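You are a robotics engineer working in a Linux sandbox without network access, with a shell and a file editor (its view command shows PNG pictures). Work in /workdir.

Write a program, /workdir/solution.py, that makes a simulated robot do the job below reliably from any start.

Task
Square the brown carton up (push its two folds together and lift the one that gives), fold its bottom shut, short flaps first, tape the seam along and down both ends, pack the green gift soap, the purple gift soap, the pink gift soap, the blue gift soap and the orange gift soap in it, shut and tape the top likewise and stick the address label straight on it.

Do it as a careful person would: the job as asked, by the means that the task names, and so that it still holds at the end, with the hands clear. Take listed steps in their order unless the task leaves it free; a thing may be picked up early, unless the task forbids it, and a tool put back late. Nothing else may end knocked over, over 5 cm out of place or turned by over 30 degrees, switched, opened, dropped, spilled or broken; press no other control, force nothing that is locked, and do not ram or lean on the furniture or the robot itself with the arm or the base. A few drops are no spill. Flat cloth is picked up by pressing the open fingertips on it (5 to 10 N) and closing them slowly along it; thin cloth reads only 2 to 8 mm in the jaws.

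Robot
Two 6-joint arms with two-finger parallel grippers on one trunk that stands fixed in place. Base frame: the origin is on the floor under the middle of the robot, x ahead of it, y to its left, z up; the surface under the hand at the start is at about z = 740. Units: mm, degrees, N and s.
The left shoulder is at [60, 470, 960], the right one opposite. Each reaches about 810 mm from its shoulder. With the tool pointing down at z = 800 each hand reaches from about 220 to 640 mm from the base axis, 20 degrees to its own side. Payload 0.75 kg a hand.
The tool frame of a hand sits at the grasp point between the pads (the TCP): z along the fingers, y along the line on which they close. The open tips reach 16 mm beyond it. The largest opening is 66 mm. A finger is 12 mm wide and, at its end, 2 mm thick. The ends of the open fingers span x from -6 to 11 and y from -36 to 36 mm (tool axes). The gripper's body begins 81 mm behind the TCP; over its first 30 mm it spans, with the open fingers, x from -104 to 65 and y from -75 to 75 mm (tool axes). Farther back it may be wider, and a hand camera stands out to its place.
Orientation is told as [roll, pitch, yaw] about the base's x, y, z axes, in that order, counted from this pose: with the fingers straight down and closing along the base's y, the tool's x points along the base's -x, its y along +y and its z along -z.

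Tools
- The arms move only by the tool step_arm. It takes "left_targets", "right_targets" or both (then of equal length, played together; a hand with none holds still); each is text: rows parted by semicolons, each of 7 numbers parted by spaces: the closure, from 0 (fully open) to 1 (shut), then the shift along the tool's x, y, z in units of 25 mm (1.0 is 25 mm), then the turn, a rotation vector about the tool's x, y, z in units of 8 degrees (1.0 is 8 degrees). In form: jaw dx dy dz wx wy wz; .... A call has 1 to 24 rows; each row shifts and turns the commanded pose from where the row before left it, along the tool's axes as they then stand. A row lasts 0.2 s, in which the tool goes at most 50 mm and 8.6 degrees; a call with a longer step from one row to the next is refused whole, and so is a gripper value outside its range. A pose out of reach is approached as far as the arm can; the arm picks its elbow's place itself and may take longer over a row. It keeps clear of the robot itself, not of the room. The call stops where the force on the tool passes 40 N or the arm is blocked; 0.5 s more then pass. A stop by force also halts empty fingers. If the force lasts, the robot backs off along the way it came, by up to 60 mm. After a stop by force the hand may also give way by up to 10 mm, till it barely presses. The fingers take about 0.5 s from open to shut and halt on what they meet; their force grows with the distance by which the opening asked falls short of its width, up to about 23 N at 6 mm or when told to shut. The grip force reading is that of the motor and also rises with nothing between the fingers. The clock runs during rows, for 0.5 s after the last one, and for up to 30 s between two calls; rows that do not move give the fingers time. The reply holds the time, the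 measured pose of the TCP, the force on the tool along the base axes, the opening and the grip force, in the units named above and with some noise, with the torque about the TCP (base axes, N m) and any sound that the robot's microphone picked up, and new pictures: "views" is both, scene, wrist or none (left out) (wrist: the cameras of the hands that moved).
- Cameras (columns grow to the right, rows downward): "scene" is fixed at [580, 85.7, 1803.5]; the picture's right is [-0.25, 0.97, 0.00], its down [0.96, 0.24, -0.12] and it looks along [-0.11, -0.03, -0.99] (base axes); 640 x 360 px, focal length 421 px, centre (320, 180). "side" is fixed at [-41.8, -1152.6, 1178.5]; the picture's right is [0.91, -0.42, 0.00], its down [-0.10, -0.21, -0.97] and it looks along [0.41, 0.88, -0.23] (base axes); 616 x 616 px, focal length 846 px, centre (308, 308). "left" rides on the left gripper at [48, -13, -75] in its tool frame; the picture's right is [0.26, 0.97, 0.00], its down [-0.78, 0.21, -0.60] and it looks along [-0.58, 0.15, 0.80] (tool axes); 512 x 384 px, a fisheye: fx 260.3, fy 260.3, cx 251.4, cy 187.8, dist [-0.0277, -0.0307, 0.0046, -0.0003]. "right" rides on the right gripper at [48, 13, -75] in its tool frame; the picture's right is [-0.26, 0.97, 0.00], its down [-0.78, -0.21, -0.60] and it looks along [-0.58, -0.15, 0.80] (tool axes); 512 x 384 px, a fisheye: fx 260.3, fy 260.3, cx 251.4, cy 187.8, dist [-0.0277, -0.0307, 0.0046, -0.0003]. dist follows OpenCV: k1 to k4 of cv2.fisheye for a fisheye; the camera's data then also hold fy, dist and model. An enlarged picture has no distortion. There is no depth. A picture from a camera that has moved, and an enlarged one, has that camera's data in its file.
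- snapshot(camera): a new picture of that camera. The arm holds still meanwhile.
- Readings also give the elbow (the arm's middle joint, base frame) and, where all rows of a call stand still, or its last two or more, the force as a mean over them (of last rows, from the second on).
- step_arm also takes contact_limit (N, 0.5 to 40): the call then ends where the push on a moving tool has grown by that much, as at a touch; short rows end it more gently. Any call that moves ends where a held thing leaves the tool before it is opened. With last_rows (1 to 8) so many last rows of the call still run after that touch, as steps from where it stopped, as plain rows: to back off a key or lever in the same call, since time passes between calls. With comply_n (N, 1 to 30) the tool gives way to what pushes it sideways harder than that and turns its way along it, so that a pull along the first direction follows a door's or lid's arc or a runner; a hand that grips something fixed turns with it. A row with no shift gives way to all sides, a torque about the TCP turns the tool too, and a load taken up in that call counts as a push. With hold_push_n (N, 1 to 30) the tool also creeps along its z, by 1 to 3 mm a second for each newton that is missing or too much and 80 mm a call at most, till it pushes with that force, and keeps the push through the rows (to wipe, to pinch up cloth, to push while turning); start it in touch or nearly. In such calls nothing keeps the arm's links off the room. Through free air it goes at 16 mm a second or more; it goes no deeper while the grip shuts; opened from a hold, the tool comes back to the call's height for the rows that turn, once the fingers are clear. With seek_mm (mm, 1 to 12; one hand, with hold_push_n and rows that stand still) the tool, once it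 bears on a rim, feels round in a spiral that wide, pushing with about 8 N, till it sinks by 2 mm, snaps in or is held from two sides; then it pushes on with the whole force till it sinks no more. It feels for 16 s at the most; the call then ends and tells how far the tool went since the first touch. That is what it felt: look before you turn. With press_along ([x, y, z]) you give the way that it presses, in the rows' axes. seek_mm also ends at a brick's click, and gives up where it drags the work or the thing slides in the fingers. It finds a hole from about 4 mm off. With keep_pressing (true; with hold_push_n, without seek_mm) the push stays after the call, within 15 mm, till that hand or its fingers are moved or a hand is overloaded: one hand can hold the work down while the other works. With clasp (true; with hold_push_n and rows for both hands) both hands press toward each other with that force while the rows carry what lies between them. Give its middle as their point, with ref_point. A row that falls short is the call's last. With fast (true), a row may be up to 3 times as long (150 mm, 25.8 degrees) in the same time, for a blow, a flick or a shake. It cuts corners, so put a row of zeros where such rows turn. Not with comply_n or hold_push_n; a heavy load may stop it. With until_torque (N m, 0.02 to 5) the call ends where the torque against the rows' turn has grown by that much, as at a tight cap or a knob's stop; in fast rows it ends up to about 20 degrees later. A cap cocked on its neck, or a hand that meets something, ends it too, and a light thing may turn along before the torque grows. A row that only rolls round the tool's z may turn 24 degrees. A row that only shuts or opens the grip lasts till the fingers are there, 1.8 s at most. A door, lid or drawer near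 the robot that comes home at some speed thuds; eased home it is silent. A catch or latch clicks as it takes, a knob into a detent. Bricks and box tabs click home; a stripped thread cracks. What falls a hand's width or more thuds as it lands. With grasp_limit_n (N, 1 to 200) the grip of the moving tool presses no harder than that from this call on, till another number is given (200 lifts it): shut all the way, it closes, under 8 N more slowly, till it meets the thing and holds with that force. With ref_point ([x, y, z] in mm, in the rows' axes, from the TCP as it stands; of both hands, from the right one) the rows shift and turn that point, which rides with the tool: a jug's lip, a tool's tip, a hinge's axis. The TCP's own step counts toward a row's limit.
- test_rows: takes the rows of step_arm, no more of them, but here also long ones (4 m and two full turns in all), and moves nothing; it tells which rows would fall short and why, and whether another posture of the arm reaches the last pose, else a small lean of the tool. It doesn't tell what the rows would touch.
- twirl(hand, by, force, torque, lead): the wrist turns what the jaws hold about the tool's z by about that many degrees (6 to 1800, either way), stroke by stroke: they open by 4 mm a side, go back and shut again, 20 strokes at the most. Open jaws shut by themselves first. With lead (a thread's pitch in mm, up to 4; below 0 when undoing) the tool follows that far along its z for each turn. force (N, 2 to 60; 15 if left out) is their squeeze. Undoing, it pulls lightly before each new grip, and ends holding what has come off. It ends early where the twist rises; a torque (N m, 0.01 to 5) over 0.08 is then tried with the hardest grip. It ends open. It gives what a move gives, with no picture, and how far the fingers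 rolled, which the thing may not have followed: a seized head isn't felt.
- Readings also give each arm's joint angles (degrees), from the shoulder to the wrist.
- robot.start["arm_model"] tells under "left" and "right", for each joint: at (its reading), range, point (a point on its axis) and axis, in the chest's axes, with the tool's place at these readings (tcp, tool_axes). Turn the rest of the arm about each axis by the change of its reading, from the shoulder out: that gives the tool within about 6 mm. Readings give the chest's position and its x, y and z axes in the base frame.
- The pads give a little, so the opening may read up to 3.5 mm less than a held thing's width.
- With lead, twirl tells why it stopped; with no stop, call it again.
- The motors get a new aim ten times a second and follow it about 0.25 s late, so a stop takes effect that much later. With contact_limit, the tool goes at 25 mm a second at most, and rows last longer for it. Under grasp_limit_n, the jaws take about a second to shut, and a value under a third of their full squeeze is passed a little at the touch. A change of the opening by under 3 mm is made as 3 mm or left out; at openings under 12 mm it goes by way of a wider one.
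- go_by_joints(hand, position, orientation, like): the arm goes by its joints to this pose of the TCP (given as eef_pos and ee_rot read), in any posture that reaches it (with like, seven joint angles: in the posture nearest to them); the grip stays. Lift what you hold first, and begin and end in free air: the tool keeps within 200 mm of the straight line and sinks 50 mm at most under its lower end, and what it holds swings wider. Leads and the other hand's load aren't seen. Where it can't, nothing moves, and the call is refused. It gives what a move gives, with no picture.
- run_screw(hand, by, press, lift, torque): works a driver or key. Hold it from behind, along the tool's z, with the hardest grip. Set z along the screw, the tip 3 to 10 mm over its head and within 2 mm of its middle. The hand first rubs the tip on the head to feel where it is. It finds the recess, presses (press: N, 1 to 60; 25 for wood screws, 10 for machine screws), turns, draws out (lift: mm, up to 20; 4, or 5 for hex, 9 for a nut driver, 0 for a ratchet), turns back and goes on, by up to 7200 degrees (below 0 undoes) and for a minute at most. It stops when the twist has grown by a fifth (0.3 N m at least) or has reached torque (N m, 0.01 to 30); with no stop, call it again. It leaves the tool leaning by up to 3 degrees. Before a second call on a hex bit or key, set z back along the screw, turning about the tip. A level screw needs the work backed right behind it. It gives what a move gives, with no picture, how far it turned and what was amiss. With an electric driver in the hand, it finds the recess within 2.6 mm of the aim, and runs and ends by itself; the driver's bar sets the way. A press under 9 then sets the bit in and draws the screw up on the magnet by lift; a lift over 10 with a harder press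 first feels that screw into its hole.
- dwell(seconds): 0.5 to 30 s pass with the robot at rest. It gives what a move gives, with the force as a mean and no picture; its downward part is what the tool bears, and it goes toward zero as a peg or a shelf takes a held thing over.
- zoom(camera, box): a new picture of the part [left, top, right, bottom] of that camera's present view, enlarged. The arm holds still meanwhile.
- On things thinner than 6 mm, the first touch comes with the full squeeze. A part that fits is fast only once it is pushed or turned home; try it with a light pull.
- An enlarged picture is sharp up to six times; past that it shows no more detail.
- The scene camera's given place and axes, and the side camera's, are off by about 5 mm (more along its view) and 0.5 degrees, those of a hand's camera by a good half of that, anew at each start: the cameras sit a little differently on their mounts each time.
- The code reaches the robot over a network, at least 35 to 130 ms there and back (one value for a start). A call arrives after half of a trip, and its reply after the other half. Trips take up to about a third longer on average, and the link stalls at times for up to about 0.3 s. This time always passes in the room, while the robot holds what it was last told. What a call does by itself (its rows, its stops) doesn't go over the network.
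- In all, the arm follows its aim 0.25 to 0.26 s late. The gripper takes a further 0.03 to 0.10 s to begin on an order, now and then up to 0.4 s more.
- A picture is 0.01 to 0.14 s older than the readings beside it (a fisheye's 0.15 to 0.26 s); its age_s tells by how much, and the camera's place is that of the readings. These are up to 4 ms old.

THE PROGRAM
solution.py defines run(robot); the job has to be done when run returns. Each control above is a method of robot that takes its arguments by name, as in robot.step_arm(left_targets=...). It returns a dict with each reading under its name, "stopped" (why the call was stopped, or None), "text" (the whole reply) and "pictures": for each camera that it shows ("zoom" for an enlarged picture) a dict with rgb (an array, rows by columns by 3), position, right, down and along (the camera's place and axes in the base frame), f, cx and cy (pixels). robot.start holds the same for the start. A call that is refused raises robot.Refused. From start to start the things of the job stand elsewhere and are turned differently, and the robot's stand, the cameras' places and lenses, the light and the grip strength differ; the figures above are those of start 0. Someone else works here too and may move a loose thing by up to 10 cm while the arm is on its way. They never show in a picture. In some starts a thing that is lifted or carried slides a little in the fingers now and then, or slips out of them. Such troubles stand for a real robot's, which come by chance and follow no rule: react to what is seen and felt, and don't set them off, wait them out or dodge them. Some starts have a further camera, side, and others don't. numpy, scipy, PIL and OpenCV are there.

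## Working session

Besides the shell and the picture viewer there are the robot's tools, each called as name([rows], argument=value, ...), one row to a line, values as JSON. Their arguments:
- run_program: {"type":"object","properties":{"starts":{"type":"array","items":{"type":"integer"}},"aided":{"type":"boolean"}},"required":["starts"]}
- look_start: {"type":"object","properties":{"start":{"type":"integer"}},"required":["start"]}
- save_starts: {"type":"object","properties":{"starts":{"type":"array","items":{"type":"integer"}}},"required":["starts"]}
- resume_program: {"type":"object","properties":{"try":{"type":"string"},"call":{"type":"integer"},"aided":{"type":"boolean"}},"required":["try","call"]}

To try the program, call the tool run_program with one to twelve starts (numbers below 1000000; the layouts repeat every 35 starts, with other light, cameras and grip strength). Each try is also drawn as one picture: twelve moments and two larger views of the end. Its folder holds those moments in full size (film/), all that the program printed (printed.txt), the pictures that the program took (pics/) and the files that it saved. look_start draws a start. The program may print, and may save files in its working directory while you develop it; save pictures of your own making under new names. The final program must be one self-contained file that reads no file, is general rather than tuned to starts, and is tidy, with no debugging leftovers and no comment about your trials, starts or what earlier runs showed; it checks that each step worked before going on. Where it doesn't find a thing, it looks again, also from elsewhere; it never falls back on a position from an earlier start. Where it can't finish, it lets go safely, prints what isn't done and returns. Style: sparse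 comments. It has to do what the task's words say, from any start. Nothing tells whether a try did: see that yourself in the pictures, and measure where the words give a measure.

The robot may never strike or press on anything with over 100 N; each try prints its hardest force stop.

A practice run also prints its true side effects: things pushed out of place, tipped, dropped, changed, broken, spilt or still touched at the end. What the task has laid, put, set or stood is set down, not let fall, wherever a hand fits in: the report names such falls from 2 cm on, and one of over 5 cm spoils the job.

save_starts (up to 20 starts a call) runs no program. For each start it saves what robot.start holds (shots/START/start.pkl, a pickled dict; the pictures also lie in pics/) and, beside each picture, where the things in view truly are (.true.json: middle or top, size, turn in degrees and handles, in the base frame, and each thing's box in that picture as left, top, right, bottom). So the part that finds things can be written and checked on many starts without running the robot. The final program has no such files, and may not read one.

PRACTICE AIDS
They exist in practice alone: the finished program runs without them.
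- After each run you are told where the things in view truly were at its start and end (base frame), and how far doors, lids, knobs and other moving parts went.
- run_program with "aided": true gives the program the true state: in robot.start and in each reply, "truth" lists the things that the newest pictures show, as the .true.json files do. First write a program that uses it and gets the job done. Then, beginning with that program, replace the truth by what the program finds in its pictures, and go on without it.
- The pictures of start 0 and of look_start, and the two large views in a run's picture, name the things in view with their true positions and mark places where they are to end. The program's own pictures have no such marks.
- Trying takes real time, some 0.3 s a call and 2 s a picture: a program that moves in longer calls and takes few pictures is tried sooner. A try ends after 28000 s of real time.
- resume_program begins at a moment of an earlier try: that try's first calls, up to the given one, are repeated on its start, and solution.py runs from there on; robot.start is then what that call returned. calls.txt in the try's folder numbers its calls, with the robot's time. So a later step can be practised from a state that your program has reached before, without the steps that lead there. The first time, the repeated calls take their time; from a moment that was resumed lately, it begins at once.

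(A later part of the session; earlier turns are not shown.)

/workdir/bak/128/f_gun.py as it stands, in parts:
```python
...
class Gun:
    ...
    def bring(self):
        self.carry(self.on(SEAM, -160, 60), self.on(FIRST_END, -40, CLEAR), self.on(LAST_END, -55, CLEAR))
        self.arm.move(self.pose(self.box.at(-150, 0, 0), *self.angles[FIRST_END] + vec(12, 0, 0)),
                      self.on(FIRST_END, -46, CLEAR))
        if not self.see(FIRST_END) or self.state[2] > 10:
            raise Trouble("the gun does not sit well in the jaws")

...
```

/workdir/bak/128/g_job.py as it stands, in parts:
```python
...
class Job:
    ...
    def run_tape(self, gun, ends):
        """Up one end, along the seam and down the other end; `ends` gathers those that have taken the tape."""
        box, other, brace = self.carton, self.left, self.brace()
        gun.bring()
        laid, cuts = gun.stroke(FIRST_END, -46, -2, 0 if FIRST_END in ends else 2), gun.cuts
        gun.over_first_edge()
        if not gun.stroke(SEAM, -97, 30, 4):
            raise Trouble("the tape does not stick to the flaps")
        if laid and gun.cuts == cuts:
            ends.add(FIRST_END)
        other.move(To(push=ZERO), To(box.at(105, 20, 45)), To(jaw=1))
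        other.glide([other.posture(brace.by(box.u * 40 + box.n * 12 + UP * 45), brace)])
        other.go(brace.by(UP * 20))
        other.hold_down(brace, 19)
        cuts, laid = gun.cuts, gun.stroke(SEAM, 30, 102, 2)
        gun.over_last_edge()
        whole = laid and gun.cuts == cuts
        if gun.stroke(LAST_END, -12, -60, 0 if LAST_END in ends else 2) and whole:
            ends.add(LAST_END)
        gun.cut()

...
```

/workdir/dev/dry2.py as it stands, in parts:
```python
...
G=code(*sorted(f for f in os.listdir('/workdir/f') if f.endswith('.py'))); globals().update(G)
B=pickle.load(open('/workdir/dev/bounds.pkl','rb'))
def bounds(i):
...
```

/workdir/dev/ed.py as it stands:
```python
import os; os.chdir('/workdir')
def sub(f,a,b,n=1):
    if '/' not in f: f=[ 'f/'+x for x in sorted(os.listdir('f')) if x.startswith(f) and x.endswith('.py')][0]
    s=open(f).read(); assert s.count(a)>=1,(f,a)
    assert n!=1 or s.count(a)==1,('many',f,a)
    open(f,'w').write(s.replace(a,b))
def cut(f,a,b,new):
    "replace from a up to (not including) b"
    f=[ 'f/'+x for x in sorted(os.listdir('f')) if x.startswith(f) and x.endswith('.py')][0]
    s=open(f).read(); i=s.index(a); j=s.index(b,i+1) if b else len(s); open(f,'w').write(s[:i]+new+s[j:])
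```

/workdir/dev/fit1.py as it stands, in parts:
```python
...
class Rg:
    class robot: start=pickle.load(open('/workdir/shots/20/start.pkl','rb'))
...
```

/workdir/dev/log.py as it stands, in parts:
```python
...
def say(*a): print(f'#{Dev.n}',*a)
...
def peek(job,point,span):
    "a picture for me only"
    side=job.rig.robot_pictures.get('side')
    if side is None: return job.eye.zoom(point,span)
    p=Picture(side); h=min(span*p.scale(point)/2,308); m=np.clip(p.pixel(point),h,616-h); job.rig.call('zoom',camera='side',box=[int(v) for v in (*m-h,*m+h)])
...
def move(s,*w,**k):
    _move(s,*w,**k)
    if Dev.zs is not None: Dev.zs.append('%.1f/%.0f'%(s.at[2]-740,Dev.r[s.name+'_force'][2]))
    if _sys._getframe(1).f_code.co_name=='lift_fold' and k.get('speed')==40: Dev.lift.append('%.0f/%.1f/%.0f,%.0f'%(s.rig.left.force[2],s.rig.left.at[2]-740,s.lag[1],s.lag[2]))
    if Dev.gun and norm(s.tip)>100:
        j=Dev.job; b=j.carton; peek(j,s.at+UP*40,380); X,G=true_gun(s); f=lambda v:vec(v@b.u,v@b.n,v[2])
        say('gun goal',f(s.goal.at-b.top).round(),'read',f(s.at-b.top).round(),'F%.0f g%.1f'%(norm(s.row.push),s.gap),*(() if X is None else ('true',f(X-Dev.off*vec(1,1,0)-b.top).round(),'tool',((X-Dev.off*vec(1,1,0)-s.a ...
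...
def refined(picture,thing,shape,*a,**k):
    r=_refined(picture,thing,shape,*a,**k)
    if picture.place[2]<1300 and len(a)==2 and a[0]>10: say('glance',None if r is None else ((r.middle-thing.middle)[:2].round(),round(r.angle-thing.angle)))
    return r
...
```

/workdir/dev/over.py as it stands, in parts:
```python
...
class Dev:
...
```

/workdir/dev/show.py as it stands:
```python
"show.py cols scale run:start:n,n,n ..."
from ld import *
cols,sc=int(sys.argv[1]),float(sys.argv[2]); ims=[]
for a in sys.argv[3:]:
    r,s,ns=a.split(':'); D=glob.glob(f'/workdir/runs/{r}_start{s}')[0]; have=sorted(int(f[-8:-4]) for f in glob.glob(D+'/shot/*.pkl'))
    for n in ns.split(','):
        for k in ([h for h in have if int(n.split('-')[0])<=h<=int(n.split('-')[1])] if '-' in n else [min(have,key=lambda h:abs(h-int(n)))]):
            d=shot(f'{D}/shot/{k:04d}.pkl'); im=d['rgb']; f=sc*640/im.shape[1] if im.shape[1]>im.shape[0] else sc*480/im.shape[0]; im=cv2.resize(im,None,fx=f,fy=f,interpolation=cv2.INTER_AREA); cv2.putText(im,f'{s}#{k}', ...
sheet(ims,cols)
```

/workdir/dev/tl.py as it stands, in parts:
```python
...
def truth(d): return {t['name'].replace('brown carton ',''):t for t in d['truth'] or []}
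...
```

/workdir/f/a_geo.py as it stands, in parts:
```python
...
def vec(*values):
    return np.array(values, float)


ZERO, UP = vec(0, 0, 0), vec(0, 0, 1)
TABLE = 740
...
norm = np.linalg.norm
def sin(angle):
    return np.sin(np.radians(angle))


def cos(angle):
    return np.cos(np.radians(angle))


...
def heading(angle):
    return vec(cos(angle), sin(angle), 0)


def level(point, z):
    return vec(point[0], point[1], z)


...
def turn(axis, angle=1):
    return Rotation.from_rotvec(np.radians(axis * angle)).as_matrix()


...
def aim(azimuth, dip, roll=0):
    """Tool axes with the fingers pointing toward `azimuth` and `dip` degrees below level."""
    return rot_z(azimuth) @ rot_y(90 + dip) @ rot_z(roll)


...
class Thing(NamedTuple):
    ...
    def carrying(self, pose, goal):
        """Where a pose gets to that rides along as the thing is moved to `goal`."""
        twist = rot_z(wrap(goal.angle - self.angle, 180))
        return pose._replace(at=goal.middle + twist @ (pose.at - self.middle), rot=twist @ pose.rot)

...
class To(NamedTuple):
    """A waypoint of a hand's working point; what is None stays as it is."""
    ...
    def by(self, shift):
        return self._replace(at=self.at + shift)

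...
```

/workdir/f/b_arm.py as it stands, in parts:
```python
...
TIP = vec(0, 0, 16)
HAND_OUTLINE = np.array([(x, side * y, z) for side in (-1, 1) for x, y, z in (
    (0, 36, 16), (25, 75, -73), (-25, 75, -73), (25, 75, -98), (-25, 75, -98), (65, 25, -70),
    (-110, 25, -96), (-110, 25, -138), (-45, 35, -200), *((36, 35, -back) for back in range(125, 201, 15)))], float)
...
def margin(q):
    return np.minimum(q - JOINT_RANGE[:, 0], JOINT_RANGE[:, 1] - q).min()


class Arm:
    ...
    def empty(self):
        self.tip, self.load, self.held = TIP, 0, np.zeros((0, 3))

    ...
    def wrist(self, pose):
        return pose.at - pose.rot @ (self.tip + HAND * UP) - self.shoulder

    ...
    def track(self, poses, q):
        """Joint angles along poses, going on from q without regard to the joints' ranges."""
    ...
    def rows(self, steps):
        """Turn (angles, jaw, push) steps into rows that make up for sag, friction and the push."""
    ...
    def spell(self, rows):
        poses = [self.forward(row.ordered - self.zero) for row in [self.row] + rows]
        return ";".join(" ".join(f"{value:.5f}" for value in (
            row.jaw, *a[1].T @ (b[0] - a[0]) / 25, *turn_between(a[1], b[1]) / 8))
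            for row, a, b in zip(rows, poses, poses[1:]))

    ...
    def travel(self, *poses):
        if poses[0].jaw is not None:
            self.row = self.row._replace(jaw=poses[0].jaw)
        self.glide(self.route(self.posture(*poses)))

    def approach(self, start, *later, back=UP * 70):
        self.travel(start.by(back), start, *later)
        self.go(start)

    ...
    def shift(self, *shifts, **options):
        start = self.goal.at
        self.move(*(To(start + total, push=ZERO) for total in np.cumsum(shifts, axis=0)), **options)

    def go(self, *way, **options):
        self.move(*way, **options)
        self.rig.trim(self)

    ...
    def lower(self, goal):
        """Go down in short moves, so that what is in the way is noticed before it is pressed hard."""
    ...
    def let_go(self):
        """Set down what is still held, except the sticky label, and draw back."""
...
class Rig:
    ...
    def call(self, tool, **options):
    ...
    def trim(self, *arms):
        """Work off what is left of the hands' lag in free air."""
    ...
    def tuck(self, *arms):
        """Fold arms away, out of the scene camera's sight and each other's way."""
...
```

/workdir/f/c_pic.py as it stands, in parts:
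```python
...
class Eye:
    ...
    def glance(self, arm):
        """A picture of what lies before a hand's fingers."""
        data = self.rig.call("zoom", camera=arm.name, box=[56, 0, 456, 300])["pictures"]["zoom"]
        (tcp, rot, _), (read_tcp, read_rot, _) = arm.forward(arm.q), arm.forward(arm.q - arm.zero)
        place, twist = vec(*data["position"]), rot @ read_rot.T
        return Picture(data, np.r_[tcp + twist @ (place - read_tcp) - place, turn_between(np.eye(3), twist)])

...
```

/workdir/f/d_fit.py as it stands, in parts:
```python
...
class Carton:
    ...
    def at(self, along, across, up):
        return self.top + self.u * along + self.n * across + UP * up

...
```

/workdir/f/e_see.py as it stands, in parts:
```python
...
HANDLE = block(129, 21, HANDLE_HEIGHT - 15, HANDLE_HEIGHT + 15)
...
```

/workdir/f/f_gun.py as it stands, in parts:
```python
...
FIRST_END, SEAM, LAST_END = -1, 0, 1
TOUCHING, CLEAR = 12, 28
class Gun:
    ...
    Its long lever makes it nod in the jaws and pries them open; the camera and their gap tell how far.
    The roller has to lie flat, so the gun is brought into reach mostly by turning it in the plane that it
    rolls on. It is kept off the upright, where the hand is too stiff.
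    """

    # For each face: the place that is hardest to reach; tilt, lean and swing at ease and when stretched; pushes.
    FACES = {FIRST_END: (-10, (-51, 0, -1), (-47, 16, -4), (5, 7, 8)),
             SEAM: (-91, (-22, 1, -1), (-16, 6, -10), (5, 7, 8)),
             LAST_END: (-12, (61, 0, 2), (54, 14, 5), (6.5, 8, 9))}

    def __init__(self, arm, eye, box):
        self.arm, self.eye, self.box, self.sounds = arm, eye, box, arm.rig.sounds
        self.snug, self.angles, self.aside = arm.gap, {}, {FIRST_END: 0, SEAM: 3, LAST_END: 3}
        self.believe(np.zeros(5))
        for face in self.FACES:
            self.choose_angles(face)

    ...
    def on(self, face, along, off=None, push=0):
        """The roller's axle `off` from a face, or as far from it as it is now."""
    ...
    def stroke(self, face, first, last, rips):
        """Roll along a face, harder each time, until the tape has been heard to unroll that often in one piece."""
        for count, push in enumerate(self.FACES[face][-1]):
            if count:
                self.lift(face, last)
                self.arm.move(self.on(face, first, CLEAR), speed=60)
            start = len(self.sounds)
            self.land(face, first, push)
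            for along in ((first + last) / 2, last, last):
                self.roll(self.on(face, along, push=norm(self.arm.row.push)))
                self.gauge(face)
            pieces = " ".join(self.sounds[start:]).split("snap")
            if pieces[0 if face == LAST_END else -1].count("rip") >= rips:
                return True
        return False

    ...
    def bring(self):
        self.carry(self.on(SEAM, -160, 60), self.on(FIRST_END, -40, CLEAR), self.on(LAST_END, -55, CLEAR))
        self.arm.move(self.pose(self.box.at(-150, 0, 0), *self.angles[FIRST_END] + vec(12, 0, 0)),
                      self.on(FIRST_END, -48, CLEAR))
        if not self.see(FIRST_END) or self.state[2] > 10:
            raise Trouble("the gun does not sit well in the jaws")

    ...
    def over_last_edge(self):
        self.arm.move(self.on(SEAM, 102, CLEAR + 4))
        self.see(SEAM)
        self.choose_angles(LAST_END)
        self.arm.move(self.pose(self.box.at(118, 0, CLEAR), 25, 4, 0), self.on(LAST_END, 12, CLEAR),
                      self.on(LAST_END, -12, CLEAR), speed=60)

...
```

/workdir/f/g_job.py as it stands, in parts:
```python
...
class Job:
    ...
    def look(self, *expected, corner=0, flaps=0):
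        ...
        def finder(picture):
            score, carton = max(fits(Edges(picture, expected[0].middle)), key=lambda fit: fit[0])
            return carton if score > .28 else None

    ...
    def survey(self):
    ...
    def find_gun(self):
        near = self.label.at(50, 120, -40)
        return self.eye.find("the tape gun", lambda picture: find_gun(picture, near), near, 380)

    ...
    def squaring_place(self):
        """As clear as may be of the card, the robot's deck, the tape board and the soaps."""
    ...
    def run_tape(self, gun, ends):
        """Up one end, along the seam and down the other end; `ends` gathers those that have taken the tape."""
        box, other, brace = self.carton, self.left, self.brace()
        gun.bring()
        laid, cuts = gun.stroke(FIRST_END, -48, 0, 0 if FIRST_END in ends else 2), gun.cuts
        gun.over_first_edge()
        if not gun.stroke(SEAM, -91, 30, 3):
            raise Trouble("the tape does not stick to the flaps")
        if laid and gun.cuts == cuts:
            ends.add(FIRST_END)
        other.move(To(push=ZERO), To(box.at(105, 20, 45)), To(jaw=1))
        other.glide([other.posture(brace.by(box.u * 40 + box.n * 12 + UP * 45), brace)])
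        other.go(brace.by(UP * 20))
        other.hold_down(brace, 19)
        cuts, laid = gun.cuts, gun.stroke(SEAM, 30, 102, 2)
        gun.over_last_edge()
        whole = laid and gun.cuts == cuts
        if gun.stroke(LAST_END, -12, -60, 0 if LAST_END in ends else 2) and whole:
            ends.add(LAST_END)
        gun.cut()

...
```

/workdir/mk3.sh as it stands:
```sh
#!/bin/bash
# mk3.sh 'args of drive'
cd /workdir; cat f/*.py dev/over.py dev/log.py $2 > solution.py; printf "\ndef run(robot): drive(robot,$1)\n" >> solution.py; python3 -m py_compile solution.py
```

View /workdir/v/a.png

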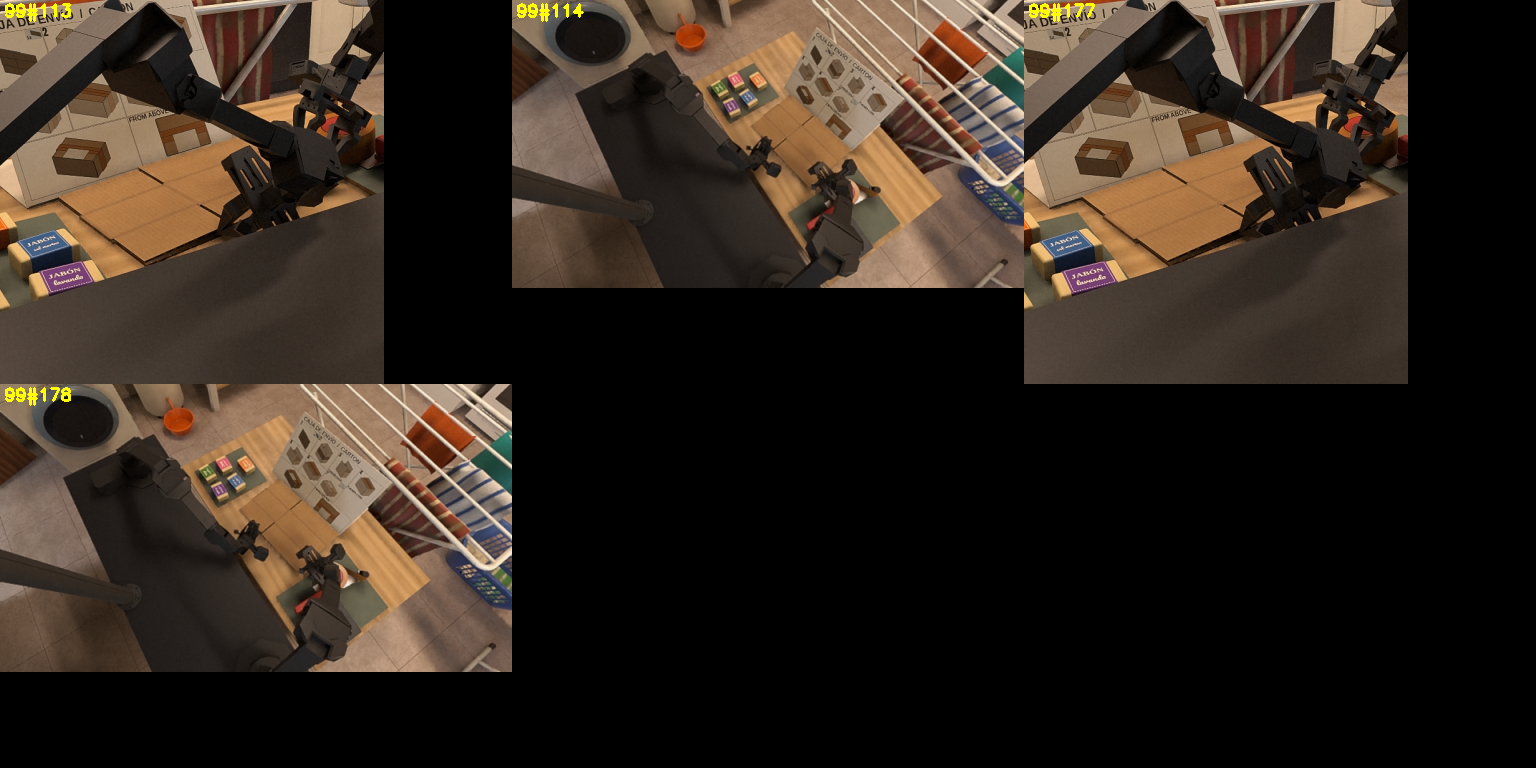

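```bash
cd /workdir && cat > /tmp/e1.py <<'E'
import sys; sys.path.insert(0,'/workdir/dev')
from ed import *
sub('f',"for along in ((first + last) / 2, last, last):","for along in ((first + last) / 2, last):")
sub('f',"LAST_END: (-12, (61","LAST_END: (-16, (61")
sub('f',"self.on(LAST_END, -12, CLEAR), speed=60)","self.on(LAST_END, -16, CLEAR), speed=60)")
sub('f',"self.on(FIRST_END, -48, CLEAR))","self.on(FIRST_END, -46, CLEAR))")
sub('g',"gun.stroke(FIRST_END, -48, 0, ","gun.stroke(FIRST_END, -46, -2, ")
sub('g',"gun.stroke(LAST_END, -12, -60,","gun.stroke(LAST_END, -16, -60,")
sub('g',"return carton if score > .28 else None","return carton if score > .23 else None")
E
python3 /tmp/e1.py; diff bak/128/f_gun.py f/f_gun.py; diff bak/126/g_job.py f/g_job.py | grep -n "stroke"; cat dev/dry2.py | head -80; cat dev/all.sh; cat dev/ov_ret.py
```

```text
23,24c23,24
<              SEAM: (-97, (-22, 1, -1), (-16, 6, -10), (5, 7, 8)),
<              LAST_END: (-12, (61, 0, 2), (54, 14, 5), (6.5, 8, 9))}
---
>              SEAM: (-91, (-22, 1, -1), (-16, 6, -10), (5, 7, 8)),
>              LAST_END: (-16, (61, 0, 2), (54, 14, 5), (6.5, 8, 9))}
91,92c91,92
<         if face:
<             self.believe(np.r_[self.state[0], face * self.pried(), self.state[2:]])
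---
>         if face or self.arm.row.push.any():
>             self.believe(np.r_[self.state[0], face * self.pried() if face else self.pried() ** 2 / 14, self.state[2:]])
128c128,130
<             self.roll(*(self.on(face, along, push=norm(self.arm.row.push)) for along in ((first + last) / 2, last)))
---
>             for along in ((first + last) / 2, last):
>                 self.roll(self.on(face, along, push=norm(self.arm.row.push)))
>                 self.gauge(face)
154c156
<                       self.on(SEAM, -97, CLEAR + 4), speed=60)
---
>                       self.on(SEAM, -91, CLEAR + 4), speed=60)
161c163
<                       self.on(LAST_END, -12, CLEAR), speed=60)
---
>                       self.on(LAST_END, -16, CLEAR), speed=60)
112:<         if gun.stroke(FIRST_END, -46, -2, 0 if FIRST_END in ends else 2):
115:>         laid, cuts = gun.stroke(FIRST_END, -46, -2, 0 if FIRST_END in ends else 2), gun.cuts
117:<         if not gun.stroke(SEAM, -99, 30, 4):
119:>         if not gun.stroke(SEAM, -91, 30, 3):
124:<         gun.stroke(SEAM, 30, 102, 2)
126:>         cuts, laid = gun.cuts, gun.stroke(SEAM, 30, 102, 2)
128:<         if gun.stroke(LAST_END, -12, -60, 0 if LAST_END in ends else 2):
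131:>         if gun.stroke(LAST_END, -16, -60, 0 if LAST_END in ends else 2) and whole:
"kinematic dry run of the job over layouts: python3 dry2.py [-v] layouts..."
from ld import *
from lay import layout
from fake import Fake
import traceback,os
G=code(*sorted(f for f in os.listdir('/workdir/f') if f.endswith('.py'))); globals().update(G)
B=pickle.load(open('/workdir/dev/bounds.pkl','rb'))
def bounds(i):
    E,c,a=B[i]; lx=layout(i)['label'][0]
    if i in (9,16,17,21,34): E=min((208,258,308),key=lambda e:abs(lx-e-118)); c=(E+(355 if i==34 else 378),c[1],740)
    return E,Thing(vec(*c),a)
G['SAG'][:]=0; G['STICTION'][:]=0; G['STICTION_LOADED'][:]=0; G['STIFFNESS'][:]*=1e3
class Dry(Job):
    stage=''
    def look(s,expected=None,*_,**k):
        if expected is not None and not hasattr(s,'edge'): expected=Carton(LYING,s.L['c'],s.L['yaw']+90,2)
        s.carton=s.rig.carton=expected or s.carton; s.rig.tuck(); return s.carton
    def find_label(s,*a): return Thing(vec(*s.L['label'],824),s.L.get('lyaw',-90)+90)
    def find_gun(s): return Thing(s.label.at(0,109,-46),s.label.angle)
    def find_soaps(s): return {k:Thing(vec(*c,779),y) for k,(c,y) in s.L['soaps'].items()}
Eye.survey=lambda s:None
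G['refined']=lambda p,t,*a,**k:t; G['taped_part']=lambda *a:1; G['find_label']=lambda p,near,span,angle:Thing(near,angle)
def feel(s,reach,way=-UP): z=752 if s.side<0 else 741.5; s.move(To(level(s.at,z))); return s.at[2]
Arm.feel=feel
_read=Arm.read
def read(s,r):
    _read(s,r); s.gap=getattr(s.rig,'gap',s.gap)
Arm.read=read
GAPS=dict(take_soap=49,stand_up=3,take_gun=21,splay=3,drag=3,pack=49,take_label=.5)
def wrapstage(n):
    f=getattr(Job,n)
    def g(s,*a,**k):
        old=s.stage; s.stage=n; s.rig.gap=GAPS.get(n,getattr(s.rig,'gap',0)); r=f(s,*a,**k); s.stage=old; return r
    setattr(Dry,n,g)
ST='slide pin unpin lift_fold stand_up fold_short_flaps fold_long_flaps hold_shut take_gun run_tape put_gun clasp splay pack drag hold_short_flaps fold_top take_label lay_label press_label'.split()
for n in ST:
    if hasattr(Job,n): wrapstage(n)
if os.path.exists('/workdir/dev/dry_extra.py'): exec(open('/workdir/dev/dry_extra.py').read())
GUNPTS=(GUN_FACES.reshape(-1,3)-GUN_GRIP)@GUN_IN_HAND.T
V='-v' in sys.argv; ids=[int(a) for a in sys.argv[1:] if a[0]!='-'] or range(35)
for i in ids:
    r=Fake(i,G); j=Dry(r); j.L=layout(i); G['find_bounds']=lambda *a:bounds(i); W={}
    def watch(h,q):
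        a=r.A[h]; p,R,(P,_)=a.forward(q); o=p+(np.vstack([HAND_OUTLINE,GUNPTS]) if j.stage in('run_tape','put_gun') and h=='right' and a.load>.3 else HAND_OUTLINE)@R.T; w=W.setdefault((j.stage,h[0]),[0,999,999,999,999])
        if j.stage==os.environ.get('DRAW'): TRACE.append(o)
        if os.environ.get('DECK')==j.stage and ((o[:,2]<839)&(o[:,0]<185)).any():
            k=np.argmin(np.where(o[:,2]<839,o[:,0],999)); print(h,o[k].round(),'tool',((o[k]-p)@R).round(),'tcp',p.round(),[f'{f.name}:{f.lineno}' for f in traceback.extract_stack()[-12:-4] if f.name not in ('g','move','play','call')])
        low=o[o[:,2]<839]; w[0]=max(w[0],norm(P[3]-P[0])); w[1]=min(w[1],margin(q)); w[2]=min(w[2],abs(q[4]))
        w[3]=min(w[3],low[:,0].min()-185 if len(low) else 999); w[4]=min(w[4],((o[:,2]-740)*.72-j.rig.card.ahead(o)+999*((o[:,1]<getattr(j,'right_bound',0)+5)|(o[:,1]>getattr(j,'right_bound',0)+490))).min())
    r.watch=watch; r.both=lambda:hands_apart(r,j.stage); msg=''
    try:
        for step in STEPS: step(j) if callable(step) else getattr(j,step)()
    except Trouble as t: msg=f'FAIL {j.stage}: {t}'+(traceback.format_exc() if V else '')
    bad=[f"{k[0][:12]}.{k[1]}:"+','.join(n+f'{v:.0f}' for n,v,b in zip(('w','m','s','deck','card'),w,(w[0]>564,w[1]<3,w[2]<6,w[3]<0,w[4]<5)) if b or V) for k,w in W.items() if V or w[0]>564 or w[1]<3 or w[2]<6 or w[3]<0 or w[4]<5]
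    print(i,f't{r.t:.0f}',('\n  ' if V else ' ').join(bad),'|',*[f'{k[0][:9]}.{k[1]}{v:.0f}' for k,v in LEAN.items() if v>4],'| near',*[f'{k[:11]}{v:.0f}' for k,v in NEAR.items() if v<30],msg); '-w' in sys.argv and print(*[(k,v) for k,v in WHERE.items() if NEAR[k]<30],sep='\n'); os.environ.get("K") and print({k:round(v) for k,v in NEAR.items() if k[:1]=="L" and v<110}); LEAN.clear(); NEAR.clear(); WHERE.clear()
    if TRACE:
        pic=Picture(r.start['pictures']['scene']); im=cv2.resize(pic.rgb,None,fx=2,fy=2); P=np.vstack(TRACE); TRACE.clear(); c=j.rig.card
        gap=(P[:,2]-740)*.72-c.ahead(P)
        for p in pic.pixel(P[gap<3]): cv2.circle(im,tuple((2*p).astype(int).tolist()),2,(255,0,0),-1)
        for p in pic.pixel(np.array([c.at(0,y) for y in range(-300,300,10)])): cv2.circle(im,tuple((2*p).astype(int).tolist()),1,(0,255,255),-1)
        m=(2*pic.pixel(c.at(-60,-100))).astype(int); im=im[max(m[1]-200,0):m[1]+200,max(m[0]-280,0):m[0]+280].copy(); cv2.putText(im,str(i),(4,16),0,.55,(255,255,0),2)
        globals().setdefault('IMS',[]).append(im); sheet(IMS,3)
#!/bin/bash
cd /workdir/dev; export OMP_NUM_THREADS=1
python3 dry2.py $(seq 0 17) > /tmp/d1.txt 2>&1 & python3 dry2.py $(seq 18 34) > /tmp/d2.txt 2>&1; wait; cat /tmp/d1.txt /tmp/d2.txt | cut -c1-260
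def drive(robot,**k):
    import glob
    Dev.robot=robot; Dev.troubles=0
    Dev.n,Dev.off,job=_U(open(glob.glob("/workdir/runs/128_start63/ck1.pkl")[0],'rb')).load(); Dev.job=job
    for a in job.rig.arms: a.read(robot.start)
    job.left.rest(1); job.right.rest(0); arm=job.left
    flat=job.carton=job.rig.carton=Carton(LYING,(469,-31),0,90)
    def pk(): peek(job,flat.at(0,-90,90),420); say(arm.at.round(),{k:t['centre'] for k,t in Dev.truth.items() if fresh(k,2) and ('wall' in k or 'carton' in k)})
    pk(); arm.shift(UP*25-flat.n*4); pk()
    for i in range(4): arm.shift(UP*20-flat.n*7.5); pk()
```

```bash
cd /workdir/dev && cat t_snd.py | head -30; python3 t_snd.py B 130 | cut -c1-330; python3 t_snd.py T 130 | cut -c1-330
```

```text
import re,sys,glob
for D in sorted(sum((glob.glob(f'/workdir/runs/{r}_start*') for r in sys.argv[2:]),[])):
    out=''; st=''
    for l in open(D+'/log.txt'):
        if ' look ' in l: st='B' if 'on its' in l else 'T'
        if 'end take_gun' in l: out=D.split('/')[-1].replace('_start',' ')+' '+st+l.split()[0]
        if not out: continue
        if 'heard' in l: out+=' '+''.join(w[0] for w in l.split('heard:')[1].replace(',',' ').split())
        m=re.search(r'true \[([^\]]*)\]',l)
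        if m and ' F0' not in l:
            B=[int(float(v)) for v in m[1].split()]; face=l.split()[2].strip('(,'); t=l.split('tls')[1].split()
            out+=' [%d,%d%s]'%(B[2] if face!='0' else B[0],B[1],' t'+t[0]+'w'+t[2] if face=='-1' and 'stroke' in l else '')+(' |' if 'stroke' in l else '')
        if 'ends' in l or 'TROUBLE' in l:
            if st in sys.argv[1]: print(out[:210]+(' !' if 'TROU' in l else ''))
            out=''
130 39 B#251 [-52,-2] r r [-4,-4 t-48w-1] | r r [-96,-1] rr rr [25,-2] | [26,-2] r r [98,-5] | r [-21,-16] [-13,16] r [-67,7] |
130 43 B#243 [-47,1] r r [16,8 t-54w-2] | r [-97,0] rr rr r [20,1] | [20,-4] r r [92,-3] | r [-3,-10] r r [-52,-8] | s
130 46 B#247 [-46,0] r r [17,4 t-56w-2] | [-92,-1] rr rr [21,4] | [21,0] r r [91,0] | r [-13,-4] r r [-57,2] | s
130 52 B#246 [-46,0] r r s !
130 52 B#319 [-47,0] r r s !
130 52 B#392 r [-46,2] r r s !
130 52 B#464 [-47,-1] r r s !
130 53 B#251 [-53,-1] r r [-6,-1 t-49w-4] | r [-86,-9] [-88,3] rr rr [22,13] | [24,11] r r [99,16] | r [-17,-9] [-16,11] [-13,7] r r [-63,7] | s
130 55 B#259 [-46,0] r r r [9,4 t-52w-2] | r r [-89,3] rrr rr [24,1] | [25,0] r r [101,3] | r [-9,2] r r [-56,-5] | s
130 57 B#305 [-55,-4] r r [-7,-4 t-46w-2] | r [-83,0] rr rr [27,-3] | [29,-6] r r [98,-1] | r [-15,-7] r [-61,-7] | s
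130 58 B#270 r [-44,2] r r r [18,-2 t-52w-1] | [-93,5] rr rr [24,-3] | [24,0] r r [100,0] | r r [-14,-12] [-10,6] [-59,10] | s
130 63 B#254 [-52,-1] r r [-4,0 t-50w-3] | r [-88,-3] r rr r [23,-6] | [24,-6] r r r [95,-4] | r [-14,-1] r r [-61,-1] | s
130 65 B#248 [-51,3] r r [15,5 t-55w-3] | r r [-89,3] rrr rr [24,-4] | [25,-4] [27,8] r r [101,3] | r [-16,-5] r r [-59,-1] | s
130 39 T#735 r [-51,-6] sr r [-1,-8 t-46w0] | r r [-85,-5] rr rr [27,-10] | [29,-5] r r [96,-2] | r [-12,-8] r rsr [-63,-4] | s
130 43 T#685 r sr sr [-47,-2] sr r [9,-3 t-50w-1] | r [-90,0] r rr [18,-4] | [17,-9] r r [93,-1] | r r s !
130 43 T#798 r sr [-45,1] r r r [10,-5 t-51w-0] | r [-93,5] rr rr [19,-6] | [19,-12] r r [95,0] | r s !
130 43 T#911 r sr [-49,-1] sr r s !
130 43 T#982 r [-42,-2] r r s !
130 46 T#701 r [-47,2] sr r s !
130 46 T#775 r [-46,3] sr r r s !
130 46 T#847 r [-48,4] sr r r [8,-3 t-50w-0] | r [-90,-1] rr rr [24,-6] | [24,-6] r r [91,0] | r [-13,-6] r rsr [-56,4] | s
130 53 T#751 r [-54,-10] r r [-53,-5] sr sr [-46,3] sr r [-1,8 t-52w-1] | r [-87,-9] rr rr [27,-1] | r [31,-5] [35,2] r r [105,11] | [-16,-8] r [-14,8] [-14,9] r sr sr [-16,8] r sr [-64,7] | s
130 53 T#978 r r [-54,-10] r r [-54,-1] s [13,22 t-55w-4] | r [-86,0] rr rr [26,-4] | [25,0] r r [97,5] | r [-14,5] r rsr [-58,4] | s
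130 55 T#740 r sr sr [-46,-3] sr r s !
130 55 T#811 r [-50,-1] sr r [-2,-2 t-49w-0] | r r [-91,-1] rr rr [25,-6] | [26,-1] r r [104,2] | r [-9,-4] r rsr [-57,-5] | r s
130 57 T#763 r [-47,2] sr r [-2,3 t-45w-1] | r [-92,3] rr rr [22,2] | [22,-3] r r [97,0] | r [-13,0] r rsr [-57,0] | r s
130 58 T#714 r [-46,-1] sr r r [8,-9 t-48w2] | r [-84,4] rr rr [33,-5] | [34,-1] r r [109,-8] | r r [-16,-10] r [-18,12] r sr [-67,2] | s
130 65 T#785 r [-50,2] sr r r [9,-1 t-52w1] | r [-94,6] rr rr [21,-4] | [22,7] r r [97,8] | r [-18,0] r sr [-60,-4] | s
```

```bash
cd /workdir && python3 - <<'E'
import sys; sys.path.insert(0,'/workdir/dev')
from ed import *
sub('f',"self.arm.move(self.on(SEAM, 102, CLEAR + 4))","self.arm.move(self.on(SEAM, 103, CLEAR + 4))")
sub('g',"gun.stroke(SEAM, 30, 102, 2)","gun.stroke(SEAM, 30, 103, 2)")
E
cat > dev/ov_x1.py <<'E'
def drive(robot,**k):
    Dev.robot=robot; Dev.troubles=0
    job=Dev.job=Job(robot); job.rig.robot_pictures=robot.start['pictures']; job.survey()
    if Dev.start==99:
        arm=job.left; flat=job.squaring_place(); say(flat.state)
        arm.travel(*(To(flat.at(-22, across, up), aim(flat.angle + 8, 46, 90), 1) for across, up in ((-115, 150), (-125, 0))))
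        def ok(rot):
            pose=To(level(flat.at(-22,-117,0),TABLE+3),rot,1,2*flat.n-13*UP)
            try: q=arm.track([pose],arm.row.wanted)[0]
            except Trouble: return False
            if margin(q)<0: return False
            old=arm.row; arm.row=old._replace(wanted=q,ordered=q); row=arm.rows([(q,1,pose.push)])[-1]; arm.row=old
            return 'fall short' not in job.rig.call('test_rows',left_targets=arm.spell([row]))['text']
        for roll in (60,75,90,105,120):
            out=[]
            for az in (-30,-15,0,10,20,30,40,50):
                lo,hi=30,62
                for _ in range(5):
                    m=(lo+hi)/2
                    if ok(aim(flat.angle+az,m,roll)): hi=m
                    else: lo=m
                rot=aim(flat.angle+az,hi,roll); o=(HAND_OUTLINE[HAND_OUTLINE[:,2]<0]-TIP)@rot.T
                out.append('%d:%d/%.0f/w%.0f'%(az,hi,(o@flat.n).max(),norm(arm.wrist(To(flat.at(-22,-117,3),rot)))))
            say('roll',roll,*out)
        return
    arm=job.right
    for lean in (6,-3,-3,6,-3,2,-3,2):
        gun=job.find_gun(); arm.tip=ZERO
        grip = To(gun.at(44, 0, -7), turn(heading(gun.angle), -lean) @ aim(gun.angle, 72, 180), .4)
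        arm.approach(grip.by(UP * 70), grip, back=UP * 70)
        seen = refined(job.eye.glance(arm), gun, HANDLE, 12, 3)
        grip, gun = gun.carrying(grip, seen), seen
        arm.go(grip.by(UP * 43), speed=50); arm.lower(grip); job.rig.trim(arm)
        before=arm.at; job.rig.call('snapshot',camera='right'); h0=vec(*Dev.truth['red tape gun']['handles'][0])
        arm.grip(1, rows=8, grasp_limit_n=12); job.rig.call('snapshot',camera='right'); h1=vec(*Dev.truth['red tape gun']['handles'][0])
        say('LEAN',lean,'gap',arm.gap,'hand moved',arm.at-before,'gun moved',h1-h0,'true-seen',h0-gun.middle,'q',arm.q.round())
        if arm.gap>24.5:
            peek(job,arm.at,250); arm.grip(1,rows=8); arm.grip(.5); arm.grip(1,rows=8); say('again',arm.at-before)
        try:
            arm.load = .4
            arm.move(*(To(gun.at(226 - 182 * cos(angle), 0, 182 * sin(angle) - 7)) for angle in (12, 24, 36)), speed=60)
            arm.shift(UP * 15, speed=60); arm.grip(1, rows=5, grasp_limit_n=200)
            home=job.gun_home
            def pose(angle): return To(home.at(220 - 180 * cos(angle), 12, 182 * sin(angle) - 8), aim(home.angle, 72, 180))
            arm.go(pose(31).by(UP * 25)); arm.move(pose(31), pose(27), speed=30); arm.grip(1, grasp_limit_n=9); arm.load = .2
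            arm.move(*map(pose, (21, 14, 7, 0)), speed=30); arm.load = 0; arm.grip(.45, rows=4, grasp_limit_n=200)
            arm.shift(UP * 30 - arm.rot[:, 2] * 60, UP * 80); arm.empty()
        except Trouble as t: say('TROUBLE',t); arm.let_go()
        job.rig.tuck()
E
./mk3.sh "" dev/ov_x1.py
```

```text
(no output)
```

run_program(starts=[99,65,55], aided=true)

```text
start 99: the program ran to its end; ended at 95 s after 249 calls; force stops 0; side effects: none; picture: runs/131_start99/film.png
truly, at the start (base frame, mm): brown carton middle [423.0, -14.0, 742.0], turned -90.0 degrees; green gift soap middle [287.0, 333.0, 764.0], turned -88.0 degrees; brown carton inside top [384.0, -14.0, 818.0], turned -90.0 degrees; purple gift soap middle [285.0, 223.0, 764.0], turned -95.0 degrees; pink gift soap middle [372.0, 331.0, 764.0], turned -93.0 degrees; blue gift soap middle [370.0, 221.0, 764.0], turned -86.0 degrees; orange gift soap middle [456.0, 275.0, 764.0], turned -89.0 degrees; address label middle [318.0, -480.0, 824.0], turned -91.0 degrees; brown carton front bottom flap middle [339.0, -14.0, 742.0], turned to 0.0 degrees (shut 90.0, open 0.0); brown carton left bottom flap middle [343.0, 21.0, 748.0], turned to 0.0 degrees (shut 90.0, open 0.0); brown carton left wall middle [423.0, 21.0, 748.0], turned to 2.0 degrees (shut 90.0, open 0.0); brown carton back bottom flap middle [340.0, -164.0, 751.0], turned to 0.0 degrees (shut 90.0, open 0.0); brown carton back wall middle [424.0, -164.0, 751.0], turned to 178.0 degrees (shut 90.0, open 0.0); brown carton right bottom flap middle [344.0, -199.0, 744.0], turned to -0.0 degrees (shut 90.0, open 0.0); brown carton left top flap middle [503.0, 21.0, 748.0], turned to 0.0 degrees (shut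 90.0, open 0.0); brown carton front top flap middle [507.0, -14.0, 742.0], turned to 0.0 degrees (shut 90.0, open 0.0)
truly, at the end (base frame, mm): brown carton middle [423.0, -14.0, 742.0], turned -90.0 degrees; green gift soap middle [287.0, 333.0, 764.0], turned -88.0 degrees; brown carton inside top [384.0, -14.0, 818.0], turned -90.0 degrees; purple gift soap middle [285.0, 223.0, 764.0], turned -95.0 degrees; pink gift soap middle [372.0, 331.0, 764.0], turned -93.0 degrees; blue gift soap middle [370.0, 221.0, 764.0], turned -86.0 degrees; orange gift soap middle [456.0, 275.0, 764.0], turned -89.0 degrees; address label middle [318.0, -480.0, 824.0], turned -91.0 degrees; brown carton left bottom flap middle [343.0, 21.0, 748.0], turned to 0.0 degrees (shut 90.0, open 0.0); brown carton front bottom flap middle [339.0, -14.0, 742.0], turned to 0.0 degrees (shut 90.0, open 0.0); brown carton left wall middle [423.0, 21.0, 748.0], turned to 2.0 degrees (shut 90.0, open 0.0); brown carton back bottom flap middle [340.0, -164.0, 751.0], turned to 0.0 degrees (shut 90.0, open 0.0); brown carton back wall middle [424.0, -164.0, 751.0], turned to 178.0 degrees (shut 90.0, open 0.0); brown carton right bottom flap middle [344.0, -199.0, 744.0], turned to -0.0 degrees (shut 90.0, open 0.0); brown carton left top flap middle [503.0, 21.0, 748.0], turned to 0.0 degrees (shut 90.0, open 0.0); brown carton front top flap middle [507.0, -14.0, 742.0], turned to 0.0 degrees (shut 90.0, open 0.0)
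truly, parts that move: brown carton front bottom flap turns from 90 (shut) to 0 (open) degrees: 0 at the start, 0 to 0 on the way, 0 at the end; brown carton left bottom flap turns from 90 (shut) to 0 (open) degrees: 0 at the start, 0 to 0 on the way, 0 at the end; brown carton left wall turns from 90 (shut) to 0 (open) degrees: 2 at the start, 2 to 2 on the way, 2 at the end; brown carton back bottom flap turns from 90 (shut) to 0 (open) degrees: 0 at the start, 0 to 0 on the way, 0 at the end; brown carton back wall turns from 90 (shut) to 0 (open) degrees: 178 at the start, 178 to 178 on the way, 178 at the end; brown carton right bottom flap turns from 90 (shut) to 0 (open) degrees: -0 at the start, -0 to -0 on the way, -0 at the end; brown carton left top flap turns from 90 (shut) to 0 (open) degrees: 0 at the start, 0 to 0 on the way, 0 at the end; brown carton front top flap turns from 90 (shut) to 0 (open) degrees: 0 at the start, 0 to 0 on the way, 0 at the end

start 65: the program ran to its end; ended at 442 s after 288 calls; force stops 0; side effects: none; picture: runs/131_start65/film.png
truly, at the start (base frame, mm): brown carton middle [351.0, 55.0, 742.0], turned -100.0 degrees; green gift soap middle [346.0, 420.0, 764.0], turned -103.0 degrees; brown carton inside top [312.0, 62.0, 818.0], turned -100.0 degrees; purple gift soap middle [315.0, 315.0, 764.0], turned -110.0 degrees; pink gift soap middle [427.0, 397.0, 764.0], turned -108.0 degrees; blue gift soap middle [397.0, 291.0, 764.0], turned -101.0 degrees; orange gift soap middle [494.0, 321.0, 764.0], turned -104.0 degrees; address label middle [330.0, -418.0, 824.0], turned -88.0 degrees; brown carton front bottom flap middle [268.0, 70.0, 742.0], turned to 0.0 degrees (shut 90.0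, open 0.0); brown carton left bottom flap middle [278.0, 104.0, 748.0], turned to 0.0 degrees (shut 90.0, open 0.0); brown carton left wall middle [357.0, 90.0, 748.0], turned to 2.0 degrees (shut 90.0, open 0.0); brown carton back bottom flap middle [242.0, -78.0, 751.0], turned to 0.0 degrees (shut 90.0, open 0.0); brown carton back wall middle [325.0, -92.0, 751.0], turned to 178.0 degrees (shut 90.0, open 0.0); brown carton front top flap middle [433.0, 41.0, 742.0], turned to 0.0 degrees (shut 90.0, open 0.0); brown carton left top flap middle [436.0, 76.0, 748.0], turned to 0.0 degrees (shut 90.0, open 0.0); brown carton back top flap middle [408.0, -107.0, 751.0], turned to 0.0 degrees (shut 90.0, open 0.0)
truly, at the end (base frame, mm): brown carton middle [351.0, 55.0, 742.0], turned -100.0 degrees; green gift soap middle [346.0, 420.0, 764.0], turned -103.0 degrees; brown carton inside top [312.0, 62.0, 818.0], turned -100.0 degrees; purple gift soap middle [315.0, 315.0, 764.0], turned -110.0 degrees; pink gift soap middle [427.0, 397.0, 764.0], turned -108.0 degrees; blue gift soap middle [397.0, 291.0, 764.0], turned -101.0 degrees; orange gift soap middle [494.0, 321.0, 764.0], turned -104.0 degrees; address label middle [331.0, -418.0, 824.0], turned -89.0 degrees
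truly, parts that move: brown carton front bottom flap turns from 90 (shut) to 0 (open) degrees: 0 at the start, 0 to 0 on the way, 0 at the end; brown carton left bottom flap turns from 90 (shut) to 0 (open) degrees: 0 at the start, 0 to 0 on the way, 0 at the end; brown carton left wall turns from 90 (shut) to 0 (open) degrees: 2 at the start, 2 to 2 on the way, 2 at the end; brown carton back bottom flap turns from 90 (shut) to 0 (open) degrees: 0 at the start, 0 to 0 on the way, 0 at the end; brown carton back wall turns from 90 (shut) to 0 (open) degrees: 178 at the start, 178 to 178 on the way, 178 at the end; brown carton front top flap turns from 90 (shut) to 0 (open) degrees: 0 at the start, 0 to 0 on the way, 0 at the end; brown carton left top flap turns from 90 (shut) to 0 (open) degrees: 0 at the start, 0 to 0 on the way, 0 at the end; brown carton back top flap turns from 90 (shut) to 0 (open) degrees: 0 at the start, 0 to 0 on the way, 0 at the end

start 55: the program ran to its end; ended at 450 s after 293 calls; force stops 0; side effects: none; picture: runs/131_start55/film.png
truly, at the start (base frame, mm): brown carton middle [478.0, 73.0, 742.0], turned -85.0 degrees; green gift soap middle [615.0, 306.0, 764.0], turned 100.0 degrees; brown carton inside top [438.0, 70.0, 818.0], turned -85.0 degrees; purple gift soap middle [602.0, 415.0, 764.0], turned 93.0 degrees; pink gift soap middle [531.0, 296.0, 764.0], turned 95.0 degrees; blue gift soap middle [518.0, 405.0, 764.0], turned 102.0 degrees; orange gift soap middle [440.0, 340.0, 764.0], turned 99.0 degrees; address label middle [371.0, -438.0, 824.0], turned -89.0 degrees; brown carton back bottom flap middle [408.0, -83.0, 751.0], turned to 0.0 degrees (shut 90.0, open 0.0); brown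 carton front bottom flap middle [394.0, 66.0, 742.0], turned to 0.0 degrees (shut 90.0, open 0.0); brown carton left bottom flap middle [395.0, 101.0, 748.0], turned to 0.0 degrees (shut 90.0, open 0.0); brown carton back wall middle [491.0, -76.0, 751.0], turned to 178.0 degrees (shut 90.0, open 0.0); brown carton left wall middle [474.0, 108.0, 748.0], turned to 2.0 degrees (shut 90.0, open 0.0); brown carton back top flap middle [575.0, -68.0, 751.0], turned to 0.0 degrees (shut 90.0, open 0.0); brown carton front top flap middle [561.0, 81.0, 742.0], turned to 0.0 degrees (shut 90.0, open 0.0); brown carton left top flap middle [554.0, 116.0, 748.0], turned to 0.0 degrees (shut 90.0, open 0.0)
truly, at the end (base frame, mm): brown carton middle [478.0, 73.0, 742.0], turned -85.0 degrees; green gift soap middle [615.0, 306.0, 764.0], turned 100.0 degrees; brown carton inside top [438.0, 70.0, 818.0], turned -85.0 degrees; purple gift soap middle [602.0, 415.0, 764.0], turned 93.0 degrees; pink gift soap middle [531.0, 296.0, 764.0], turned 95.0 degrees; blue gift soap middle [518.0, 405.0, 764.0], turned 102.0 degrees; orange gift soap middle [440.0, 340.0, 764.0], turned 99.0 degrees; address label middle [372.0, -438.0, 824.0], turned -89.0 degrees
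truly, parts that move: brown carton back bottom flap turns from 90 (shut) to 0 (open) degrees: 0 at the start, 0 to 0 on the way, 0 at the end; brown carton front bottom flap turns from 90 (shut) to 0 (open) degrees: 0 at the start, 0 to 0 on the way, 0 at the end; brown carton left bottom flap turns from 90 (shut) to 0 (open) degrees: 0 at the start, 0 to 0 on the way, 0 at the end; brown carton back wall turns from 90 (shut) to 0 (open) degrees: 178 at the start, 178 to 178 on the way, 178 at the end; brown carton left wall turns from 90 (shut) to 0 (open) degrees: 2 at the start, 2 to 2 on the way, 2 at the end; brown carton back top flap turns from 90 (shut) to 0 (open) degrees: 0 at the start, 0 to 0 on the way, 0 at the end; brown carton front top flap turns from 90 (shut) to 0 (open) degrees: 0 at the start, 0 to 0 on the way, 0 at the end; brown carton left top flap turns from 90 (shut) to 0 (open) degrees: 0 at the start, 0 to 0 on the way, 0 at the end
```

```bash
cd /workdir && grep -h "roll\|^#.. \[" runs/131_start99/log.txt; grep -h "LEAN\|again\|TROUBLE" runs/131_start65/log.txt runs/131_start55/log.txt | sed 's/\. / /g; s/  */ /g'
```

```text
#46 [442.   26.3   8.    2.    0.    0.    0.    0. ]
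#89 roll 60 -30:45/7/w448 -15:46/-2/w483 0:45/-8/w521 10:44/-13/w548 20:42/-2/w576 30:39/8/w606 40:36/18/w637 50:31/32/w670
#129 roll 75 -30:45/8/w448 -15:46/-3/w483 0:45/-7/w521 10:44/-8/w548 20:41/-13/w577 30:39/3/w606 40:35/17/w638 50:31/32/w670
#169 roll 90 -30:46/6/w449 -15:46/-1/w483 0:45/-10/w521 10:44/-7/w548 20:41/-8/w577 30:39/-7/w606 40:35/11/w638 50:31/31/w670
#209 roll 105 -30:56/16/w466 -15:46/-4/w483 0:45/-7/w521 10:44/-10/w548 20:41/-8/w577 30:39/-2/w606 40:35/1/w638 50:31/23/w670
#249 roll 120 -30:62/28/w478 -15:57/12/w493 0:46/-6/w521 10:44/-7/w548 20:41/-10/w577 30:39/-2/w606 40:35/5/w638 50:31/14/w670
#68 LEAN 6 gap 22.8 hand moved [ 1 2.4 -0.7] gun moved [0 1 0.] true-seen [-9 3.3 0 ] q [ 35 21 130 -39 22 -111.]
#69 TROUBLE stopped in row 12 (right hand): the held thing left the tool; the commanded pose is now the measured one
#89 LEAN -3 gap 22.6 hand moved [ 0.7 -7.3 -0.4] gun moved [ 0 -1 0.] true-seen [-9.8 9.5 0 ] q [ 30 19 133 -33 13 -115.]
#119 LEAN -3 gap 27.0 hand moved [ 0.5 -1.7 0.2] gun moved [0 2 0.] true-seen [-10.5 3.7 0 ] q [ 33 19 134 -33 12 -117.]
#123 again [ 1 -1.4 0.8]
#124 TROUBLE stopped in row 3 (right hand): the held thing left the tool; the commanded pose is now the measured one
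#151 LEAN 6 gap 22.8 hand moved [ 1.7 1.4 -0.6] gun moved [1 1 0.] true-seen [-10.8 3.5 0 ] q [ 38 21 129 -40 23 -107.]
#181 LEAN -3 gap 26.5 hand moved [ 1.5 -1 0.7] gun moved [1 3 0.] true-seen [-10.6 3.5 0 ] q [ 33 18 134 -33 12 -117.]
#185 again [0.5 1.1 1.1]
#213 LEAN 2 gap 22.1 hand moved [ 0.5 0.6 -0.2] gun moved [0 2 0.] true-seen [-10.4 3.1 0 ] q [ 36 20 131 -37 18 -111.]
#242 LEAN -3 gap 27.0 hand moved [ 0.6 -1.3 0.1] gun moved [0 2 0.] true-seen [-10.3 3.8 0 ] q [ 33 19 134 -33 12 -117.]
#246 again [ 1.6 -1.5 0.6]
#276 LEAN 2 gap 22.2 hand moved [ 0.6 0.2 -0 ] gun moved [0 1 0.] true-seen [-9.3 3.1 0 ] q [ 36 19 132 -39 18 -109.]
#73 LEAN 6 gap 23.0 hand moved [-1.5 -0.2 0.6] gun moved [ 0 -2 0.] true-seen [-7.8 0.7 0 ] q [ 28 23 124 -35 23 -117.]
#105 LEAN -3 gap 22.2 hand moved [0.7 1.4 0.9] gun moved [0 0 0.] true-seen [-7.4 1.3 0 ] q [ 26 21 126 -18 15 -131.]
#135 LEAN -3 gap 22.5 hand moved [0.5 0.5 0.4] gun moved [0 1 0.] true-seen [-7.4 0.8 0 ] q [ 26 21 127 -20 14 -130.]
#164 LEAN 6 gap 23.0 hand moved [0.8 0.5 0.3] gun moved [0 0 0.] true-seen [-6.8 1.4 0 ] q [ 31 23 124 -36 24 -112.]
#193 LEAN -3 gap 22.2 hand moved [0.4 1.7 1.2] gun moved [0 0 0.] true-seen [-6.9 1.1 0 ] q [ 27 21 127 -21 15 -128.]
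#223 LEAN 2 gap 22.2 hand moved [0.5 0.5 0.4] gun moved [ 0 -1 0.] true-seen [-7 1.4 0 ] q [ 29 22 126 -31 20 -117.]
#253 LEAN -3 gap 22.2 hand moved [-0.5 1.4 0.1] gun moved [0 0 0.] true-seen [-7.4 1.1 0 ] q [ 26 22 127 -20 15 -130.]
#281 LEAN 2 gap 22.2 hand moved [-1.7 0.4 -0.9] gun moved [ 0 -1 0.] true-seen [-5.9 0.8 0 ] q [ 29 22 125 -30 20 -119.]
```

```bash
cd /workdir/dev && python3 show.py 3 .8 131:65:119,120,213,242,243,68
```

```text
(no output)
```

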